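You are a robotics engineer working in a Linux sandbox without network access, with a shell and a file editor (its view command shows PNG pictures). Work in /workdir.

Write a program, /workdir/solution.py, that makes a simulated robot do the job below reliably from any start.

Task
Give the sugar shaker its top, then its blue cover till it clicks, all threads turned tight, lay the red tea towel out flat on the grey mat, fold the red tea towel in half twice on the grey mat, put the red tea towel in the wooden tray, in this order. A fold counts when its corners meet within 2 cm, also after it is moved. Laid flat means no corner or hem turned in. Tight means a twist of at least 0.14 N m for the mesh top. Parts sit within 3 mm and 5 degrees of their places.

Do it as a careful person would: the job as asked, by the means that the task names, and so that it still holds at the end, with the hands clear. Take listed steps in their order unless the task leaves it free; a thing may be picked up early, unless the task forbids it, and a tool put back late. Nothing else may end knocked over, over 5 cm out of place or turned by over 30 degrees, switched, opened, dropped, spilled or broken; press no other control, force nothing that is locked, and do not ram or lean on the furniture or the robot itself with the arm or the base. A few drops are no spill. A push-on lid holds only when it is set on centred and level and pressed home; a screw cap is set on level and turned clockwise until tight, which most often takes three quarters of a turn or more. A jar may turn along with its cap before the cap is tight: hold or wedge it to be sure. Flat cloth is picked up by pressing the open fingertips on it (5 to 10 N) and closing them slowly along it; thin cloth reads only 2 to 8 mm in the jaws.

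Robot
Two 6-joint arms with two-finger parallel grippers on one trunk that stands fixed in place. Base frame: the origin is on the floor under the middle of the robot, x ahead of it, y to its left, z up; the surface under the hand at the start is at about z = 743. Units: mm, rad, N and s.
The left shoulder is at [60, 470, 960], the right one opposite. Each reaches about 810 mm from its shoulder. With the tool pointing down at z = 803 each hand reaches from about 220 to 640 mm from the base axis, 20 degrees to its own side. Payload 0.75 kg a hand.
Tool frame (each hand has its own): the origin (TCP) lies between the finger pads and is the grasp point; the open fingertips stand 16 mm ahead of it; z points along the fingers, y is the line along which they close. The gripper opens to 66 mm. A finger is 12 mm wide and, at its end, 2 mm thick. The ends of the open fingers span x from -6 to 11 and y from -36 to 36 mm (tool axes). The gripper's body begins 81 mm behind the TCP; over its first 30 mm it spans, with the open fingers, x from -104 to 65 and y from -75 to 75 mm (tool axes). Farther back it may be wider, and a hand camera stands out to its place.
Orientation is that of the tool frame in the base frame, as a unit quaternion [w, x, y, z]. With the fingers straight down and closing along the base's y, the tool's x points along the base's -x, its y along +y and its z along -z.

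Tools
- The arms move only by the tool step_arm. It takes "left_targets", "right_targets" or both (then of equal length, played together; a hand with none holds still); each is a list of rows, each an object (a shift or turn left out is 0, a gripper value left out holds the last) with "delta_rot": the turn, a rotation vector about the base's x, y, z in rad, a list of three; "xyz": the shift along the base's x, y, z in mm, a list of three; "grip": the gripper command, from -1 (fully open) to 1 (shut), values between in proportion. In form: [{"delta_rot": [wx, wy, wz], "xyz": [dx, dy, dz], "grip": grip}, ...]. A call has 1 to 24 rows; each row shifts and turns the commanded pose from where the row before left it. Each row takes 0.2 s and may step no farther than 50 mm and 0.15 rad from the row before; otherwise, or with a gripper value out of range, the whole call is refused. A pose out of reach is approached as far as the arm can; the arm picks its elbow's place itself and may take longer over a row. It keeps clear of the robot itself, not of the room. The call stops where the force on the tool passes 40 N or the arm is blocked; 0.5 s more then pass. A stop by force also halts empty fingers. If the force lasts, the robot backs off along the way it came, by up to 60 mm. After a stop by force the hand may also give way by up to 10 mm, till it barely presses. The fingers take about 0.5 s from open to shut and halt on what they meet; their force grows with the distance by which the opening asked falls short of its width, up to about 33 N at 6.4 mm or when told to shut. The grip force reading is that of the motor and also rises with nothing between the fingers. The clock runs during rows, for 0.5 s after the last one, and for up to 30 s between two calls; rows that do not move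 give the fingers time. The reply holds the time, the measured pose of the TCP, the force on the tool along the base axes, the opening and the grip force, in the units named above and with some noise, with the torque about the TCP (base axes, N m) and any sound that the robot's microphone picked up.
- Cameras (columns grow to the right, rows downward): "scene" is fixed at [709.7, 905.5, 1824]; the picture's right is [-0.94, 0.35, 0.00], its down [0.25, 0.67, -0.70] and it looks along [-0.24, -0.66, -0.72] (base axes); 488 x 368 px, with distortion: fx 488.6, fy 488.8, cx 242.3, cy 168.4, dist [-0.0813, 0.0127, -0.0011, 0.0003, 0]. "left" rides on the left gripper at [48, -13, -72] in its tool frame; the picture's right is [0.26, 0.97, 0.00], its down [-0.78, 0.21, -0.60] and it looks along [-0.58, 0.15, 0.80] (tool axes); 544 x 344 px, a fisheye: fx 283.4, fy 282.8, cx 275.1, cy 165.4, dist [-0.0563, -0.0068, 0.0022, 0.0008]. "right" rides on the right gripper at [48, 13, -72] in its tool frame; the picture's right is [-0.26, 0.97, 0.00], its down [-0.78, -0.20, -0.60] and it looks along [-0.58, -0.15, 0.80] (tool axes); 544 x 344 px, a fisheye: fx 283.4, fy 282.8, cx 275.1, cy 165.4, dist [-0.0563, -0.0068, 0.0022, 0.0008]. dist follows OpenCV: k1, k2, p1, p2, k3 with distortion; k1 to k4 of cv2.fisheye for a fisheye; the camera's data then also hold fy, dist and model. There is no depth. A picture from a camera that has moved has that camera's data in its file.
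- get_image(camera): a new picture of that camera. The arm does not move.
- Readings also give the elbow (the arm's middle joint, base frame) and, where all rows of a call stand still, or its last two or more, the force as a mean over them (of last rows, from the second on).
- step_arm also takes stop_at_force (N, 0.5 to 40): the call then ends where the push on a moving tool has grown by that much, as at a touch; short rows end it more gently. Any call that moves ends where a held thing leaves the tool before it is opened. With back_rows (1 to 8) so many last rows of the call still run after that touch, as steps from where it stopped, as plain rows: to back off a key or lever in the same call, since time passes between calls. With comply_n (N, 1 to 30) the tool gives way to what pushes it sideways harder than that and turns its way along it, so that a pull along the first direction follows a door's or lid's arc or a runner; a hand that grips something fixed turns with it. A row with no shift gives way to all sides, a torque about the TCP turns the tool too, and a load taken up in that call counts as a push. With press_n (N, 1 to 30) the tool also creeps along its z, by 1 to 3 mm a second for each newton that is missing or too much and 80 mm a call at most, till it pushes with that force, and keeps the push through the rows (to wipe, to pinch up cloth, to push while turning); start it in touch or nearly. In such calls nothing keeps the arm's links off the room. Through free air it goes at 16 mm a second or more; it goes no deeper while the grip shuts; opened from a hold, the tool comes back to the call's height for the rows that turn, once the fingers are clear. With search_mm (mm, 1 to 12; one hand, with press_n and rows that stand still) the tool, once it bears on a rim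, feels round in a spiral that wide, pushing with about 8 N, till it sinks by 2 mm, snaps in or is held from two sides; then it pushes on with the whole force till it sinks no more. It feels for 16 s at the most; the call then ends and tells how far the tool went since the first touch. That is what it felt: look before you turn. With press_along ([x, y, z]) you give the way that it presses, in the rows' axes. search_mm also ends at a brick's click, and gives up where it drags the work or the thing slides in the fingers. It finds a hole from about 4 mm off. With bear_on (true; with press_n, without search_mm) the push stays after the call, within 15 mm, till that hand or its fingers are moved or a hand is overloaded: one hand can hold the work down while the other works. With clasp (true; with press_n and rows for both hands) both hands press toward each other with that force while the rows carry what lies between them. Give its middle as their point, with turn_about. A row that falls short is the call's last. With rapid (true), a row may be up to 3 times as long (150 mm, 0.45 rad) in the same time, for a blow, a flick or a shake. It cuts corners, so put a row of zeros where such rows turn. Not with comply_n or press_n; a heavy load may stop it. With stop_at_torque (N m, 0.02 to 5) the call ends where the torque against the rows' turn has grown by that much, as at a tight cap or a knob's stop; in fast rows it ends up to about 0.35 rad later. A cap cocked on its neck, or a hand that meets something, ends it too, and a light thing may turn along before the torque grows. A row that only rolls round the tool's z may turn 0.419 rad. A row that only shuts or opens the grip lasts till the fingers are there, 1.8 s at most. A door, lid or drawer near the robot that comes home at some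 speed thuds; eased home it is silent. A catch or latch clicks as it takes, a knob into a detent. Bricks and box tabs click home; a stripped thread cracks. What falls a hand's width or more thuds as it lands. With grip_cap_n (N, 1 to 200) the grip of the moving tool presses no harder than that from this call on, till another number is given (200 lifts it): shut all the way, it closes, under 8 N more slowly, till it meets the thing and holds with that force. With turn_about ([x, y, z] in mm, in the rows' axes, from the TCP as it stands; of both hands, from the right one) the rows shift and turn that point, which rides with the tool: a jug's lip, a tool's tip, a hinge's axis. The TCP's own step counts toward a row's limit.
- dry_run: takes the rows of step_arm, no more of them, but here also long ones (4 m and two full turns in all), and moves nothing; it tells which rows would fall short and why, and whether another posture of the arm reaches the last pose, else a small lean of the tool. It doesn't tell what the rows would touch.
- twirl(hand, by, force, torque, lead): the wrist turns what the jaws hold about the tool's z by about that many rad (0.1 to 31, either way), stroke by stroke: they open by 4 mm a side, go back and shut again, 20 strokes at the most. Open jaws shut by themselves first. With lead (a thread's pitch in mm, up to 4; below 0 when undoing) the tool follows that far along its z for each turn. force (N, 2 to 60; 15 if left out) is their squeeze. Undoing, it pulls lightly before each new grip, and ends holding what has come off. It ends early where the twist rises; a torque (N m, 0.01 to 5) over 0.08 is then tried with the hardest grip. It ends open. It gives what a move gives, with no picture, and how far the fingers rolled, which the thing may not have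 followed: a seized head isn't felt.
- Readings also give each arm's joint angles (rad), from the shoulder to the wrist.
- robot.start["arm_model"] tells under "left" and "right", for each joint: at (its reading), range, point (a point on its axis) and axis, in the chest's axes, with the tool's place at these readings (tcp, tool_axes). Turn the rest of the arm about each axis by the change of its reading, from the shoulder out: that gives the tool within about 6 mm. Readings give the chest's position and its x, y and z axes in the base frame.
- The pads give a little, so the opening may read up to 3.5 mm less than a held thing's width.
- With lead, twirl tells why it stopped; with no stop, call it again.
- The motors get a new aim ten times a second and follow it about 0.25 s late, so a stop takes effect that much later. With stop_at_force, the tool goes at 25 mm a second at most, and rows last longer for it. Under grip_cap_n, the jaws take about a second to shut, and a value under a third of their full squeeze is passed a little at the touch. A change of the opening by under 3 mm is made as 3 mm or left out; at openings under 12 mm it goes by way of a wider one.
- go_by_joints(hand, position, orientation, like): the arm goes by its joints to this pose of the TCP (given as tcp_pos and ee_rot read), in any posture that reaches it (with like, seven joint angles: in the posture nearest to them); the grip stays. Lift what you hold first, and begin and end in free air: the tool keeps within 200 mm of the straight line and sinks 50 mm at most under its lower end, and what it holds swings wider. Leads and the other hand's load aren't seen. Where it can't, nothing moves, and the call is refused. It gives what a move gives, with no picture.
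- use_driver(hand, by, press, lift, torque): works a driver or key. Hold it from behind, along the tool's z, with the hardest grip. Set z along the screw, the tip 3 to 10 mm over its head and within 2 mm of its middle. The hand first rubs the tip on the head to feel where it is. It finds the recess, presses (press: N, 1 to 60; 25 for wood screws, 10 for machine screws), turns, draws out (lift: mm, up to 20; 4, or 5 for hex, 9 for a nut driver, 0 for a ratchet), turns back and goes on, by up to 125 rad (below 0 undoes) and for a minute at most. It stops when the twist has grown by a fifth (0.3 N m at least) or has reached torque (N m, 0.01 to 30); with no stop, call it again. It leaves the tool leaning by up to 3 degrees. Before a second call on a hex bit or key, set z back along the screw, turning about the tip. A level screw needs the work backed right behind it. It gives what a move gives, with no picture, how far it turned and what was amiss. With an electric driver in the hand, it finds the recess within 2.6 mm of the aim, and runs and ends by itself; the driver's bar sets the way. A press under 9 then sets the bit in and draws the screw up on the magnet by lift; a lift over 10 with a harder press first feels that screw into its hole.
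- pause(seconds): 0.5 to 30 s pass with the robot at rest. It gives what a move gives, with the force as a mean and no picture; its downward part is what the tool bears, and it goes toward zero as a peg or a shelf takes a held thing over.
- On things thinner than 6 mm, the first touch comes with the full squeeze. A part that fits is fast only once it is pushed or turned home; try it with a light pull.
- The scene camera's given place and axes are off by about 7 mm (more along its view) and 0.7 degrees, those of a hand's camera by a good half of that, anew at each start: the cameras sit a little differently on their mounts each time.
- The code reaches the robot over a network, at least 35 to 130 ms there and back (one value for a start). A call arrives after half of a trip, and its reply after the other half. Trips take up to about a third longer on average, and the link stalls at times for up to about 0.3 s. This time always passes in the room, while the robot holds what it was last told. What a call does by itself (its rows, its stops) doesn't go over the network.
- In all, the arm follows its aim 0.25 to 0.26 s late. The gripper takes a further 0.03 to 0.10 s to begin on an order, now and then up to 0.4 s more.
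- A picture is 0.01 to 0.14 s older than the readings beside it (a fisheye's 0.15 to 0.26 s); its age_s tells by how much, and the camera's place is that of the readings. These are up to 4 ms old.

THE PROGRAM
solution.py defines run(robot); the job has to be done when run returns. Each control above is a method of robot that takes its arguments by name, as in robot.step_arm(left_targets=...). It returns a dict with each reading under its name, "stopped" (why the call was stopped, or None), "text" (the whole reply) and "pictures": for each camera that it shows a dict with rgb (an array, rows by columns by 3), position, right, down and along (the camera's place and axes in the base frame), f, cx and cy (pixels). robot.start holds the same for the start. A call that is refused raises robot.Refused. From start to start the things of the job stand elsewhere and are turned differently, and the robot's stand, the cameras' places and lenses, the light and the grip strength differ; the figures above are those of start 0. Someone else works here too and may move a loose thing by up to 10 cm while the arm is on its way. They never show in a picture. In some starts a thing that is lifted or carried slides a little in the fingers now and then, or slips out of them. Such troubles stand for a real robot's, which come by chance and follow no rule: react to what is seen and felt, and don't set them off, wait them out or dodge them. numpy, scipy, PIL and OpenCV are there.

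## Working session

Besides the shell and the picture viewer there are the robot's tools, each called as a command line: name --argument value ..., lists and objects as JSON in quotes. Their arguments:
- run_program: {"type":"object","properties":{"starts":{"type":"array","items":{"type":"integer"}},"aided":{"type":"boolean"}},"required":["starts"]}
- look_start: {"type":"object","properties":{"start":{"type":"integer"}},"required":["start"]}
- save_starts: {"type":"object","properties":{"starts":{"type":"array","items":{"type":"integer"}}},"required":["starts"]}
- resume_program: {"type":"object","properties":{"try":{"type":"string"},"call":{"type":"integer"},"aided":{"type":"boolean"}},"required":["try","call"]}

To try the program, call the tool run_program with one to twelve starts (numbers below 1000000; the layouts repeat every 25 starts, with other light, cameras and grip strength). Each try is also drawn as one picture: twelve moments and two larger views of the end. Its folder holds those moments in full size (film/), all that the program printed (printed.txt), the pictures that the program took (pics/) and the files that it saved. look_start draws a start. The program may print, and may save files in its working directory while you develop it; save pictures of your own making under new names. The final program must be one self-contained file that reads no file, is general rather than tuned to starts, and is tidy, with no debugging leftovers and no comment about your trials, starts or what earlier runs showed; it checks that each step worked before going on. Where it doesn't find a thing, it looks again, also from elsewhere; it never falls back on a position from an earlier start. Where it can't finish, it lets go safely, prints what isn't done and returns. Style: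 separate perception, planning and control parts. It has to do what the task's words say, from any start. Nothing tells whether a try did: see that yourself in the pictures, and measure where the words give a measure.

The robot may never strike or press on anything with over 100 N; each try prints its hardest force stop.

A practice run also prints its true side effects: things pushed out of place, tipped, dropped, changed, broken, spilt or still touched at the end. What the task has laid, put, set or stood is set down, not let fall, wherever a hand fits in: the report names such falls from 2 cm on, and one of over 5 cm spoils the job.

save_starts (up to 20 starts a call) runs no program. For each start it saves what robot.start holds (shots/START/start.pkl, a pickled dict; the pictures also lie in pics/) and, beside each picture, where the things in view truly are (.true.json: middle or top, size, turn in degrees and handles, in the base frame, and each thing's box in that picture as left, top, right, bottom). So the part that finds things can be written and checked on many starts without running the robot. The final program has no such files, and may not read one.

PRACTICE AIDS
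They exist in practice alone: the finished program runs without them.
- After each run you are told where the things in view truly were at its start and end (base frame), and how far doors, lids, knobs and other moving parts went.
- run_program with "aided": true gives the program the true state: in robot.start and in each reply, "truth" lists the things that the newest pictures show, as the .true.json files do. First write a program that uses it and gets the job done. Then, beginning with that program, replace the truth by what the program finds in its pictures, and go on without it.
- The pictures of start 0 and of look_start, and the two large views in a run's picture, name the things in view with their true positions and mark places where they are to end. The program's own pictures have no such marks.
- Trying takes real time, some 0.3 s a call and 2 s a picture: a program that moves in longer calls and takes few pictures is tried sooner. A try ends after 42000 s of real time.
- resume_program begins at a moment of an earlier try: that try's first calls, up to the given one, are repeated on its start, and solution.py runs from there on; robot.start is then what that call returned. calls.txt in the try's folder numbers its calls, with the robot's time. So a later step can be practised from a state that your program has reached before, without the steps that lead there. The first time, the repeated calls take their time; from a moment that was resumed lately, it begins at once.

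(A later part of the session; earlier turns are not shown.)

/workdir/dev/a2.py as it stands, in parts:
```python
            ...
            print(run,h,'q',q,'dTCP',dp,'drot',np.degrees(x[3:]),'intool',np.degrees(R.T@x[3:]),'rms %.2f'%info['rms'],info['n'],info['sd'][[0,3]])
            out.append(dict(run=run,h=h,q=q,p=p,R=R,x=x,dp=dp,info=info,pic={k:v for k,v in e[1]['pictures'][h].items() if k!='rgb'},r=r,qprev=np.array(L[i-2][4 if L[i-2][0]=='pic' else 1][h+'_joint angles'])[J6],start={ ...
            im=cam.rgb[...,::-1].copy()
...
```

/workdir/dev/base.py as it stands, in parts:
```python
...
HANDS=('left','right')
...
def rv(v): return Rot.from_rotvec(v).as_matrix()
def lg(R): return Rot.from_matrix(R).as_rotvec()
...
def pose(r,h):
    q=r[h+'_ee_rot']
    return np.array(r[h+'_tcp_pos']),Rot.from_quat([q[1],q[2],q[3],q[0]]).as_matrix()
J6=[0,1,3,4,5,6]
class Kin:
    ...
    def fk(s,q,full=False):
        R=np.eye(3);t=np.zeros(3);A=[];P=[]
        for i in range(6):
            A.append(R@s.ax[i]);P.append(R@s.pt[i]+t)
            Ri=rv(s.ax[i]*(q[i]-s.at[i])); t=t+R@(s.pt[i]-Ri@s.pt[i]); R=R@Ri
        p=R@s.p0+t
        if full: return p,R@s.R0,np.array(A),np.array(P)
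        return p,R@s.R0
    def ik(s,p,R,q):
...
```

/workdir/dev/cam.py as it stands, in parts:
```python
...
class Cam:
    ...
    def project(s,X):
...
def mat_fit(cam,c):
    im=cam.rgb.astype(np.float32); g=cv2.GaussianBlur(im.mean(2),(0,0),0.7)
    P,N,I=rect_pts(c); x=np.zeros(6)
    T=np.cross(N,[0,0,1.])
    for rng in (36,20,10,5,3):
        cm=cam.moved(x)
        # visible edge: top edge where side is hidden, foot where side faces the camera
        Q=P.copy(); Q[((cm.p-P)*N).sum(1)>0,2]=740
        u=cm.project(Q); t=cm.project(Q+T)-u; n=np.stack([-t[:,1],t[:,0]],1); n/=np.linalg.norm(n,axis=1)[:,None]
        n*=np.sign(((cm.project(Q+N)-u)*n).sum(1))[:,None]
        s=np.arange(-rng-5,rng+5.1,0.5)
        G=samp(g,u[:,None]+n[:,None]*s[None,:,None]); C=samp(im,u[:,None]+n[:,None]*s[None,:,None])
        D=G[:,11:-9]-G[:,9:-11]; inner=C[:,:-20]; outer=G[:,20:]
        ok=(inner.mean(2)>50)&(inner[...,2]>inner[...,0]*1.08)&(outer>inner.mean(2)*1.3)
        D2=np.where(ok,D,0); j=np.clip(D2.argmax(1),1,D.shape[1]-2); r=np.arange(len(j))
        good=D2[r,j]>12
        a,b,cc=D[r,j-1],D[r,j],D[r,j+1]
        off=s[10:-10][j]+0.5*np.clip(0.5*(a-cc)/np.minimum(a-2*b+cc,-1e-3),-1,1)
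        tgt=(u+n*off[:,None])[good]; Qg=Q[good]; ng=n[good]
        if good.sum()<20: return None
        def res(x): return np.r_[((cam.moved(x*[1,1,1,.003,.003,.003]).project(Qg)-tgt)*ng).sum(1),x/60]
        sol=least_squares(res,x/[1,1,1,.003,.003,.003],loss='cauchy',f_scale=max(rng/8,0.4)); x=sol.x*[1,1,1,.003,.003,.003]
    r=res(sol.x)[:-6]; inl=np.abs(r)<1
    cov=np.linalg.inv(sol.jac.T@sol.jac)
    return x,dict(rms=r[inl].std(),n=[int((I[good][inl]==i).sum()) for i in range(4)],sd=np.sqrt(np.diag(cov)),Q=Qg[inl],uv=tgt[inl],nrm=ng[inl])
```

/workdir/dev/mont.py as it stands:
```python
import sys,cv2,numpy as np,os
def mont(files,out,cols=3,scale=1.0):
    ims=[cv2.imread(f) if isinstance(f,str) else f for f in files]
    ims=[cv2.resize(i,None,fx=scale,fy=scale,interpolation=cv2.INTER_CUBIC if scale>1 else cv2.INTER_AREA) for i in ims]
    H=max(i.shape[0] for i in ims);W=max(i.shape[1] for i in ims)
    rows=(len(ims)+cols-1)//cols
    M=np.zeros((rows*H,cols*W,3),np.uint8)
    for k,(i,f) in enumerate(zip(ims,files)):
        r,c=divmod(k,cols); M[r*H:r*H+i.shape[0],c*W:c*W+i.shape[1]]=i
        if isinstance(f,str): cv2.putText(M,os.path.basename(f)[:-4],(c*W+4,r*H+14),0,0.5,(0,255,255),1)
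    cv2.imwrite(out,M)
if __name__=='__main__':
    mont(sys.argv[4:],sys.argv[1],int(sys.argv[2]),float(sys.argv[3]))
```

```bash
cd /workdir/dev; cat >> base.py <<'E'
def grav(k,q):
    p,R,A,P=k.fk(q,True)
    ms=[(0.8,P[1]+0.75*(P[2]-P[1]),1),(0.8,P[2]+0.4*(P[4]-P[2]),2),(0.32,P[2]+0.85*(P[4]-P[2]),3),(0.42,P[4]+0.4*(P[5]-P[4]),4),(0.75,p+R@[-12,0,-95],5)]
    t=np.zeros(6)
    for m,c,last in ms:
        t[:last+1]+=(np.cross(c-P[:last+1],[0,0,-9.81*m/1000])*A[:last+1]).sum(1)
    return t
E
cat > a3.py <<'E'
from cam import *
import sys
# deadband model
for run in sys.argv[1:]:
  L=pickle.load(open(f'../runs/{run}/log.pkl','rb')); st=L[0][1]
  for h in HANDS:
    k=Kin(st,h); q=np.array(st[h+'_joint angles'])[J6]; cmd=L[0][2][h]; qc=q.copy()
    data=[]
    for i,e in enumerate(L):
        if e[0]=='step' and h+'_targets' in e[3]:
            p1,R1=e[2][h]; p0,R0=cmd; cmd=(p1,R1)
            r=L[i+1][1] if i+1<len(L) and L[i+1][0]=='pause' else None
            qn=np.array((r or e[1])[h+'_joint angles'])[J6]
            qe=k.ik(p1,R1,qn)
            if qe is None: continue
            dist=np.linalg.norm(p1-p0); f=max(0,1-60/max(dist,1e-3))
            qm=k.ik(p0+(p1-p0)*f,rv(lg(R1@R0.T)*f)@R0,qe)
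            if r is not None and qm is not None and dist>50:
                p,R,A,P=k.fk(qn,True); J=np.vstack([np.cross(A,p-P).T,A.T])
                tau=J.T@np.r_[np.array(r[h+'_wrist_force'])/1000,r[h+'_moment']]
                data.append((qn-qe,qe-qm,qn-q,grav(k,qn),np.linalg.inv(J),R,tau))
            q=qn
    # unknown: offset(6), d0(6), d1(6), sag(6)
    rows=[];y=[];js=[]
    for err,dl,dq,g,Ji,R,tau in data:
        M=Ji@np.block([[np.eye(3),np.zeros((3,3))],[np.zeros((3,3)),R*.003]])
        for j in range(6):
            if abs(dl[j])>0.02 and abs(dq[j])>0.06 and dl[j]*dq[j]>0:
                a=np.zeros(24); a[:6]=M[j]*1000; s=np.sign(dl[j]); a[6+j]=-s; a[12+j]=-s*abs(g[j]); a[18+j]=g[j]
                rows.append(a); y.append(err[j]*1000); js.append(j)
    A=np.array(rows);y=np.array(y);js=np.array(js)
    sol=least_squares(lambda x:np.r_[A@x-y,x[12:]*.5,x[:6]*.2],np.zeros(24),loss='soft_l1',f_scale=2).x
    r=A@sol-y
    print(run,h,'off',sol[:6].round(1),'d0',sol[6:12].round(1),'d1',sol[12:18].round(1),'sag',sol[18:].round(1),'res',np.array([np.median(abs(r[js==j])) for j in range(6)]).round(1))
print('grav typical',np.array([d[3] for d in data]).mean(0),np.array([d[3] for d in data]).std(0))
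E
python3 a3.py 005_start3 005_start4 005_start5 005_start6 005_start12 005_start13; sed -i "s/L\[i-2\]\[4 if L\[i-2\]\[0\]=='pic' else 1\]/L[i-3][4 if L[i-3][0]=='pic' else 1]/" a2.py; python3 a2.py 005_start3 005_start4 005_start5 005_start6 005_start12 005_start13 > a2.txt; grep -c none a2.txt
```

```text
005_start3 left off [-1.2  1.8  6.3 -2.6 -3.1 -0.6] d0 [ 2.1 17.2  8.4  1.5  3.6  1.8] d1 [-0.   0.3 -0.6 -0.1 -2.   0.1] sag [ 0.   2.8 -0.4 -4.5 -5.   0.2] res [1.1 2.8 3.3 1.9 1.9 2.6]
005_start3 right off [ 0.5  1.4  6.9  3.9 -5.3 -0.4] d0 [ 1.9 10.5  2.8  3.7  4.7  1.2] d1 [ 0.   0.7  1.1 -1.1  0.3 -0.2] sag [-0.   2.   1.5  1.5  0.9  0.3] res [1.6 3.4 2.5 2.5 2.2 2.3]
005_start4 left off [-2.9  1.2 10.2  6.9 -3.5 -0.2] d0 [  2.8  15.  -20.2   0.4   3.9   3.5] d1 [ 0.   0.4  5.5 -1.   3.1  0.2] sag [ 0.   2.6  0.1  4.2 -3.6  0.1] res [2.3 2.6 4.6 2.6 3.1 3.4]
005_start4 right off [-0.2  0.5  6.3 -4.  -4.9 -1.5] d0 [0.5 9.1 9.9 2.3 4.2 0.1] d1 [ 0.   1.1 -0.2  0.1  1.3 -0.2] sag [-0.   1.9  1.5 -0.8  6.3  0.5] res [1.8 2.1 3.  2.9 3.1 2.3]
005_start5 left off [-0.3  0.   7.9 -3.4 -5.7 -0.1] d0 [ 3.4 14.5 24.3  1.2  2.8  4.6] d1 [ 0.   0.4 -3.3  1.4 -0.5  0.3] sag [-0.   2.7  0.9 10.5  4.6  0.3] res [1.5 2.1 2.2 2.3 3.8 3.3]
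005_start5 right off [-0.8  2.5  7.   3.4 -4.9 -1. ] d0 [ 2.1  5.8 10.6  2.   5.   1.3] d1 [ 0.   1.3 -0.1 -1.4  2.4 -0.3] sag [ 0.   2.2  1.7 -0.   3.8  0.6] res [1.6 2.  2.1 2.7 2.5 3. ]
005_start6 left off [-2.9  0.3 10.4  6.1 -4.4 -0.2] d0 [ 3.5 16.3  5.1  0.7  1.5  3.6] d1 [-0.   0.4  0.1  1.3 -0.8  0.3] sag [ 0.   2.9 -0.1 10.5  3.1  0.1] res [1.2 1.3 3.1 2.4 2.3 2. ]
005_start6 right off [ 0.7  1.5  6.3  3.9 -4.3 -0.3] d0 [  1.8   4.5 -25.7   0.6   2.8   2.5] d1 [-0.   1.2  6.6  6.3  1.5 -0. ] sag [0.  1.8 1.6 2.4 0.  0.1] res [2.3 1.7 3.8 3.4 3.  3.3]
005_start12 left off [-0.6  0.5  8.2 -5.  -4.6 -0.6] d0 [ 3.5 14.3 17.6  1.1  5.   4.7] d1 [ 0.   0.5 -2.   5.  -0.6  0. ] sag [ 0.   2.6  1.2 11.9 -1.3  0.3] res [1.2 2.2 2.5 2.3 4.3 2. ]
005_start12 right off [ 0.1 -1.2  5.4  4.4 -6.2 -1.2] d0 [ 2.5 10.8 21.7  2.   3.7  3.6] d1 [-0.   1.  -3.3  7.2  0.1  0.4] sag [ 0.   2.6  1.   3.9 -1.8  0.4] res [1.1 1.3 2.5 1.5 1.5 3.5]
005_start13 left off [ 1.5  0.5 14.9  7.1 -5.3 -1.3] d0 [ 3.4 12.7 30.5  1.8  2.4  6.6] d1 [-0.   0.9 -4.7 -2.2  4.4  0.4] sag [ 0.   3.  -0.3 20.9  7.6  0.4] res [1.7 2.9 5.3 1.6 4.4 3.2]
005_start13 right off [ 1.9  0.9  6.   5.8 -4.2 -0.5] d0 [ 2.6 13.4 25.6  1.6  3.8  3.1] d1 [-0.   0.8 -3.5  1.1 -1.6  0.1] sag [-0.   2.1  1.7 11.7 -0.4 -0. ] res [1.5 2.6 3.3 1.6 2.6 2.6]
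grav typical [ 0.    9.27  4.81 -0.19 -0.03  0.  ] [0.   2.64 0.42 0.25 0.2  0.01]
157
```

```bash
cd /workdir/dev; python3 - <<'E'
import re
s=open('cam.py').read()
s=s.replace("ok=(inner.mean(2)>50)&(inner[...,2]>inner[...,0]*1.08)&(outer>inner.mean(2)*1.3)","oc=C[:,20:]; ok=(inner.mean(2)>0.27*outer)&(outer>60)&(inner[...,2]*oc[...,0]>inner[...,0]*oc[...,2]*1.1)&(outer>inner.mean(2)*1.3)&(oc[...,0]<1.35*oc[...,2])")
s=s.replace("good=D2[r,j]>12","good=D2[r,j]>7")
open('cam.py','w').write(s)
E
python3 a2.py 005_start3 005_start4 005_start5 005_start6 005_start12 005_start13 > a2.txt; grep -c none a2.txt
cat > a4.py <<'E'
from cam import *
D=pickle.load(open('calib.pkl','rb'))
for run in sorted(set(d['run'] for d in D)):
  for h in HANDS:
    S=[d for d in D if d['run']==run and d['h']==h and min(d['info']['n'])>6 and d['info']['rms']<0.35]
    k=Kin(S[0]['r']|S[0]['start'],h)
    rows=[];y=[];W=[]
    for d in S:
        p,R,A,P=k.fk(d['q'],True); c=np.array(d['pic']['position'])
        J=np.vstack([np.cross(A,c-P).T,A.T*200])/1000   # per mrad
        g=grav(k,d['q']); s=np.tanh((d['q']-d['qprev'])/0.01)
        M=np.block([[R,np.zeros((3,3))],[np.zeros((3,3)),R*.2]])
        rows.append(np.hstack([J,M,J*g,J*s,J*np.tanh(g/0.05)])); y.append(np.r_[d['x'][:3],d['x'][3:]*200])
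    A=np.vstack(rows);y=np.concatenate(y)
    def fit(cols,pr):
        Ai=A[:,cols]; sol=least_squares(lambda x:np.r_[Ai@x-y,x/pr],np.zeros(len(cols)),loss='soft_l1',f_scale=1).x
        r=(Ai@sol-y).reshape(-1,6); return sol,np.sqrt((r**2).mean(0))*[1,1,1,.286,.286,.286]
    pr=np.r_[[50]*6,[3]*3,[7]*3,[5]*6,[10]*6,[10]*6]
    s,r=fit(list(range(12)),pr[:12]); print(run,h,len(S),'offsets only rms',r)
    s,r=fit(list(range(30)),pr); print('   full rms',r,'\n   off',s[:6].round(),'mount',s[6:12].round(1),'g',s[12:18].round(1),'dir',s[18:24].round(1),'gsign',s[24:].round(1))
E
python3 a4.py
```

```text
7
005_start12 left 49 offsets only rms [0.79 0.85 0.55 0.06 0.14 0.05]
   full rms [0.75 0.85 0.48 0.07 0.14 0.06] 
   off [ 10.   2.   1. -26.   1.   8.] mount [ 7.4  2.4  0.2 -4.9 -9.9 -0.9] g [ 0.   0.  -0.9  0.4  2.2 -0. ] dir [-0.2 -0.3 -0.1 -0.2  0.4 -0.2] gsign [-0.   0.1  0.  -1.   0.3 -2.3]
005_start12 right 51 offsets only rms [0.37 0.44 0.67 0.05 0.07 0.07]
   full rms [0.32 0.43 0.57 0.05 0.07 0.05] 
   off [ 10.  -5.   8. -18. -11.   4.] mount [-0.1  1.8 -4.4  0.9 -2.  -0.3] g [ 0.   0.3 -1.7  2.6  2.1 -0. ] dir [-0.  -0.2  0.   0.5  0.2  0.7] gsign [ 0.  -0.2  0.3  1.   0.1 -2.1]
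005_start13 left 51 offsets only rms [0.7  0.98 0.51 0.07 0.17 0.07]
   full rms [0.7  0.96 0.5  0.09 0.14 0.07] 
   off [ 16.   2.  -6. -33. -12. -14.] mount [ -1.2  -0.4  -0.2 -10.7   4.    0.4] g [-0.  -0.1  0.   4.8 -0.1  0. ] dir [-0.4  0.2  0.5 -0.5  0.5 -0. ] gsign [ 0.   0.1 -0.3 -0.1  1.4  0.5]
005_start13 right 51 offsets only rms [1.05 0.67 1.04 0.08 0.08 0.1 ]
   full rms [0.98 0.63 0.65 0.09 0.1  0.06] 
   off [ -2.  18. -25.  -1.  19. -43.] mount [-1.1 -3.6 -8.  -5.1  2.7 -0.2] g [ 0.  -0.7  3.2 -7.2 -2.6  0. ] dir [-0.6 -0.1  0.3 -0.3 -0.  -0.7] gsign [-0.   0.7 -0.9 -1.2 -0.8  3.6]
005_start3 left 51 offsets only rms [1.42 0.88 1.   0.08 0.24 0.08]
   full rms [1.42 0.86 0.82 0.11 0.25 0.08] 
   off [ -0. -15.   9.   5. -10.  13.] mount [ 1.8  0.2 -2.6  2.  -8.4 -0.5] g [-0.   0.6 -0.4  1.2  0.9  0. ] dir [ 0.2 -0.1 -0.3 -0.5 -0.3 -0.3] gsign [-0.  -0.6  0.3 -1.5 -0.7  1.8]
005_start3 right 47 offsets only rms [1.09 0.89 0.86 0.08 0.11 0.15]
   full rms [1.08 0.88 0.81 0.09 0.1  0.15] 
   off [  7.   3.  -1. -24.   3.  11.] mount [ 2.1 -2.6 -3.8 -0.5 -0.2  0.9] g [ 0.  -0.  -0.3 -1.2 -0.8  0. ] dir [-0.4 -0.3  0.3 -0.4  0.3 -0.1] gsign [ 0.   0.1 -0.  -0.8 -0.6  0.9]
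005_start4 left 52 offsets only rms [0.76 0.83 0.59 0.07 0.1  0.08]
   full rms [0.77 0.79 0.57 0.08 0.11 0.07] 
   off [ -5.   3. -10.   8.  23. -28.] mount [-2.5  1.1  1.3  3.3 -3.1  0.5] g [ 0.   0.1  0.3 -0.7  0.4  0. ] dir [-0.1 -0.   0.4 -0.5  0.1 -0.3] gsign [-0.   0.1 -0.4 -1.8 -0.6  1.8]
005_start4 right 22 offsets only rms [1.2  0.76 0.91 0.1  0.12 0.12]
   full rms [1.24 0.65 0.63 0.1  0.13 0.12] 
   off [ 11.  17. -19. -39.  27.  59.] mount [-3.1  0.2  0.  -4.3  1.   0.6] g [-0.  -0.7  1.  -0.  -0.6 -0. ] dir [-0.6 -0.2  0.4 -0.   0.3 -0. ] gsign [ 0.   0.6 -0.7  0.4  0.  -1.3]
005_start5 left 38 offsets only rms [1.85 0.84 1.24 0.12 0.31 0.12]
   full rms [1.85 0.71 1.15 0.16 0.3  0.09] 
   off [ -4.   6. -24.   5.  11.  -5.] mount [-1.7  2.8  4.6 -7.   4.3 -0.3] g [-0.   0.2  3.9 -3.9 -0.3  0. ] dir [-0.2 -0.3  0.3 -0.5 -0.4 -0.2] gsign [-0.   0.2 -0.9 -4.4 -1.5  2.1]
005_start5 right 26 offsets only rms [1.6  0.92 0.94 0.09 0.14 0.19]
   full rms [1.58 0.88 0.8  0.08 0.13 0.18] 
   off [ 16.  12. -12. -48.  25.   2.] mount [  2.8  -2.    1.3 -15.1  -1.    0.6] g [ 0.  -0.4 -0.5  0.5 -0.4  0. ] dir [-0.6 -0.8 -0.1 -0.5  0.  -0.1] gsign [ 0.   0.5 -0.5 -0.1  0.1  1.6]
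005_start6 left 51 offsets only rms [0.56 0.79 0.58 0.09 0.13 0.09]
   full rms [0.54 0.71 0.52 0.1  0.12 0.07] 
   off [-16.   2. -16.  29.  36. -39.] mount [ 3.6  3.3 -1.9  2.5  6.6 -0.2] g [ 0.   0.2  1.4 -1.8 -0.1  0.1] dir [-0.2 -0.2  0.2 -0.6 -0.4 -0.5] gsign [ 0.   0.1 -0.6 -2.9 -2.   4.9]
005_start6 right 51 offsets only rms [0.48 0.62 0.51 0.07 0.07 0.09]
   full rms [0.5  0.61 0.41 0.06 0.07 0.09] 
   off [-3. -5.  5. 12. -9. 97.] mount [ 8.4  3.7 -8.  -7.1 -2.6  0.5] g [-0.   0.3 -0.2  0.1 -0.7  0. ] dir [ 0.2 -0.1  0.1  0.2  0.2  0.4] gsign [ 0.  -0.2  0.2 -0.1 -0.   0.8]
```

```bash
cd /workdir/dev; cat > a5.py <<'E'
from cam import *
import sys
for run in sys.argv[1:]:
  L=pickle.load(open(f'../runs/{run}/log.pkl','rb')); st=L[0][1]
  for h in HANDS:
    k=Kin(st,h); rows=[];y=[];js=[];T=[]
    for i,e in enumerate(L):
        if e[0]=='step' and h+'_targets' in e[3] and i+1<len(L) and L[i+1][0]=='pause':
            r=L[i+1][1]; qn=np.array(r[h+'_joint angles'])[J6]
            qe=k.ik(*e[2][h],qn)
            if qe is None: continue
            p,R,A,P=k.fk(qn,True); J=np.vstack([np.cross(A,p-P).T,A.T])
            tau=J.T@np.r_[np.array(r[h+'_wrist_force'])/1000,r[h+'_moment']]; T.append(tau)
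            M=np.linalg.inv(J)@np.block([[np.eye(3),np.zeros((3,3))],[np.zeros((3,3)),R*.003]]); g=grav(k,qn)
            for j in range(6):
                a=np.zeros(18); a[:6]=M[j]*1000; a[6+j]=tau[j]; a[12+j]=g[j]; rows.append(a); y.append((qn-qe)[j]*1000); js.append(j)
    A=np.array(rows);y=np.array(y);js=np.array(js)
    sol=least_squares(lambda x:np.r_[A@x-y,x[12:]*.5,x[:6]*.2],np.zeros(18),loss='soft_l1',f_scale=2).x
    r=A@sol-y
    print(run[4:],h[0],'C',sol[6:12].round(1),'sag',sol[12:].round(1),'res',np.array([np.median(abs(r[js==j])) for j in range(6)]).round(1),'tau',np.percentile(np.abs(T),75,axis=0))
E
python3 a5.py 005_start3 005_start4  005_start6 005_start13
python3 - <<'E'
import sys; sys.path.insert(0,'/workdir/dev')
from cam import *
from mont import mont
ims=[]
for s in (1,2,4,5):
    st=pickle.load(open(f'/workdir/shots/{s}/start.pkl','rb'))
    for h in HANDS:
        c=Cam(st['pictures'][h]); p,R=pose(st,h)
        im=(255*(c.rgb[...,::-1]/255.)**0.5).astype(np.uint8); im=cv2.resize(im,None,fx=3,fy=3,interpolation=cv2.INTER_CUBIC)
        for X in [(x,y,z) for x in(-6,11) for y in(-33,33) for z in (16,)]+[(0,33,0),(0,-33,0)]:
            u=c.project(p+R@X)*3+1; cv2.circle(im,tuple(np.round(u).astype(int)),3,(0,0,255),-1)
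        ims.append(im[180:600,420:1400])
mont(ims,'/workdir/view/a.png',2,0.8)
E
```

```text
start3 l C [  1.1   4.9   3.4  -1.6  -1.7 -72.5] sag [ 0.   1.3 -0.3 -4.9 -1.7  1.1] res [ 2.1 12.6  2.8  1.7  2.9  2.3] tau [0.38 1.14 2.59 0.2  1.62 0.03]
start3 r C [ 0.9 -7.   3.7 -0.  -1.3 36.9] sag [-0.   1.1  1.5  3.4  6.7  0.6] res [ 2.  10.4  2.6  1.9  3.   2.5] tau [0.71 0.67 2.28 0.22 1.48 0.04]
start4 l C [ 0.4  4.   3.5 -3.8 -1.1 49.7] sag [0.  1.  0.9 4.5 4.1 0.6] res [ 2.4 11.7  4.5  2.4  4.6  3. ] tau [0.48 1.28 2.54 0.19 1.64 0.03]
start4 r C [ -0.8 -17.8   3.2   1.3  -1.3  30.6] sag [0.  2.4 0.8 1.3 2.6 0.7] res [ 2.1 13.   2.5  2.8  2.7  2.4] tau [0.59 0.83 2.69 0.23 1.88 0.03]
start6 l C [ 2.5  7.4  3.  -4.5 -0.4 28.9] sag [-0.   1.4  0.6  1.2  5.9  0.7] res [ 1.9 13.1  3.   2.1  3.2  3.5] tau [0.42 0.95 2.16 0.18 1.53 0.03]
start6 r C [ -0.1 -10.2   3.6   3.1  -0.9  28.8] sag [0.  1.5 1.3 2.6 1.9 0.3] res [ 2.9 11.3  2.6  2.6  3.1  4. ] tau [0.66 0.79 2.6  0.27 1.73 0.03]
start13 l C [  1.1   1.3   2.6  -0.1  -0.1 -76.2] sag [ 0.   0.8  0.3 12.2 24.8  0.7] res [2.  6.8 5.1 2.3 3.5 4. ] tau [0.58 1.11 2.54 0.17 1.81 0.02]
start13 r C [ 0.4 -7.1  3.6  0.4 -1.9 30. ] sag [ 0.   1.1  2.1 12.1  0.1 -0.1] res [ 2.4 10.6  3.4  2.2  2.7  2.5] tau [0.67 1.29 2.94 0.27 2.23 0.03]
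```

View /workdir/view/a.png

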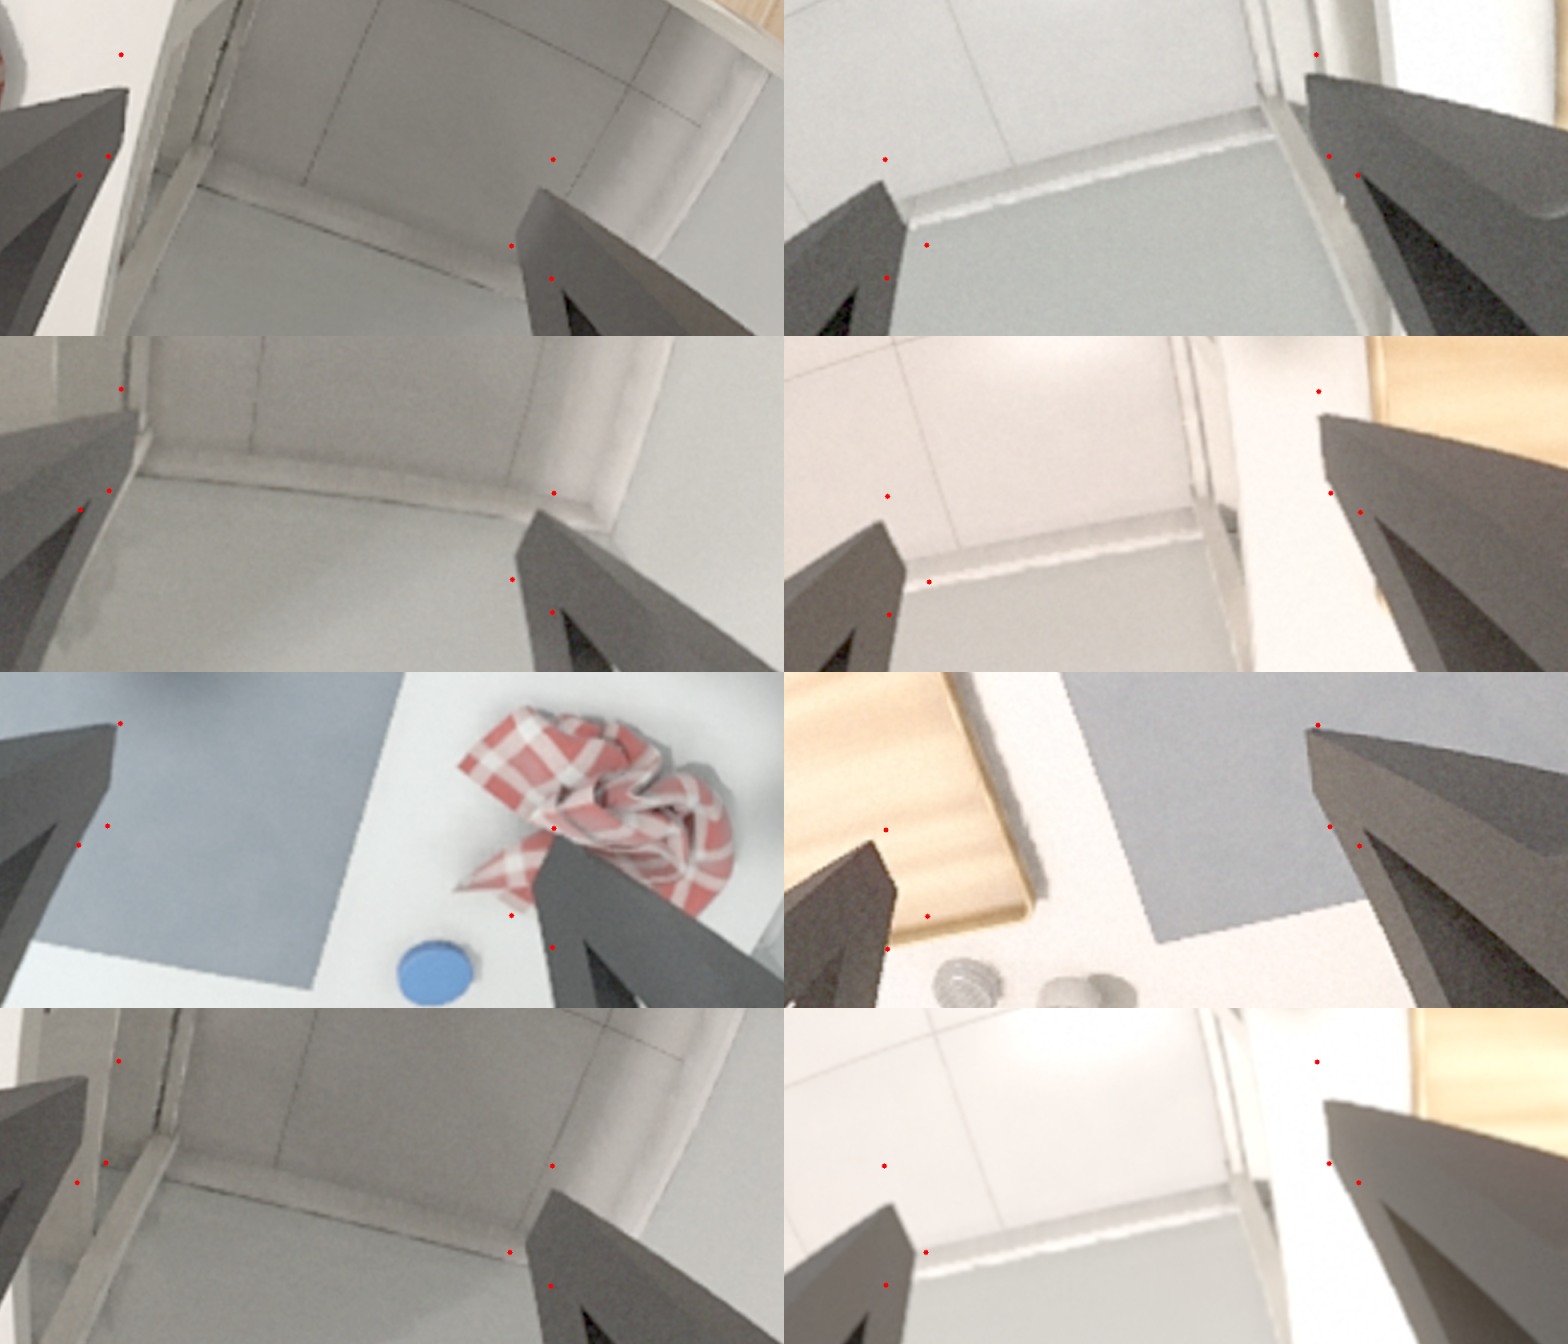

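```bash
cd /workdir/dev; sed -i "s|tau=J.T@np.r_\[np.array(r\[h+'_wrist_force'\])/1000,r\[h+'_moment'\]\]; T.append(tau)|tau=np.r_[np.cross(A[:3],P[4]-P[:3])@np.array(r[h+'_wrist_force'])/1000,A[3:]@np.array(r[h+'_moment'])]; T.append(tau)|" a5.py; python3 a5.py 005_start3 005_start4  005_start6 005_start13
```

```text
start3 l C [  5.3  15.3   7.4  40.3  17.2 -85.4] sag [-0.   2.2 -0.6 -2.8 -6.   1.1] res [2.  4.  3.  1.9 2.8 2.2] tau [0.26 1.46 1.12 0.05 0.22 0.03]
start3 r C [ 4.6 15.6  8.7 22.6 23.3 34.3] sag [0.  1.6 1.  3.1 4.8 0.7] res [2.  3.3 2.5 2.4 2.1 2.3] tau [0.31 1.16 1.04 0.06 0.19 0.04]
start4 l C [ 4.6 14.8  8.3 10.5 26.2 48.2] sag [-0.   1.7  1.   4.6 -2.8  0.6] res [2.2 3.5 4.  2.3 3.2 3.2] tau [0.33 1.41 1.07 0.06 0.17 0.03]
start4 r C [ 4.  13.4  8.   9.5 20.9 31.8] sag [ 0.   1.7  0.6  1.8 -0.4  0.7] res [2.2 3.6 2.8 2.8 2.6 2.4] tau [0.3  1.34 1.15 0.05 0.19 0.03]
start6 l C [ 6.2 14.2  6.8 13.6 15.1 35.9] sag [0.  2.1 0.2 2.3 0.9 0.8] res [1.8 3.5 2.5 2.2 3.  3.2] tau [0.32 1.44 0.93 0.05 0.16 0.03]
start6 r C [ 3.  14.4  7.7 51.1 17.5 26. ] sag [0.  1.5 1.2 4.6 0.8 0.2] res [2.5 3.8 3.3 2.4 1.8 4.1] tau [0.31 1.19 1.21 0.05 0.17 0.03]
start13 l C [  3.6  15.1   7.4  32.1  14.7 -71.3] sag [ 0.   1.8  0.3 12.  20.2  0.8] res [2.  3.7 4.5 1.5 2.4 4.2] tau [0.26 1.37 0.9  0.04 0.22 0.02]
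start13 r C [ 6.5 14.8  9.5 37.1 21.  32.7] sag [-0.   1.6  1.5 11.   3.6  0.1] res [2.1 3.7 3.6 1.3 3.1 2.9] tau [0.29 1.37 1.1  0.06 0.19 0.03]
```

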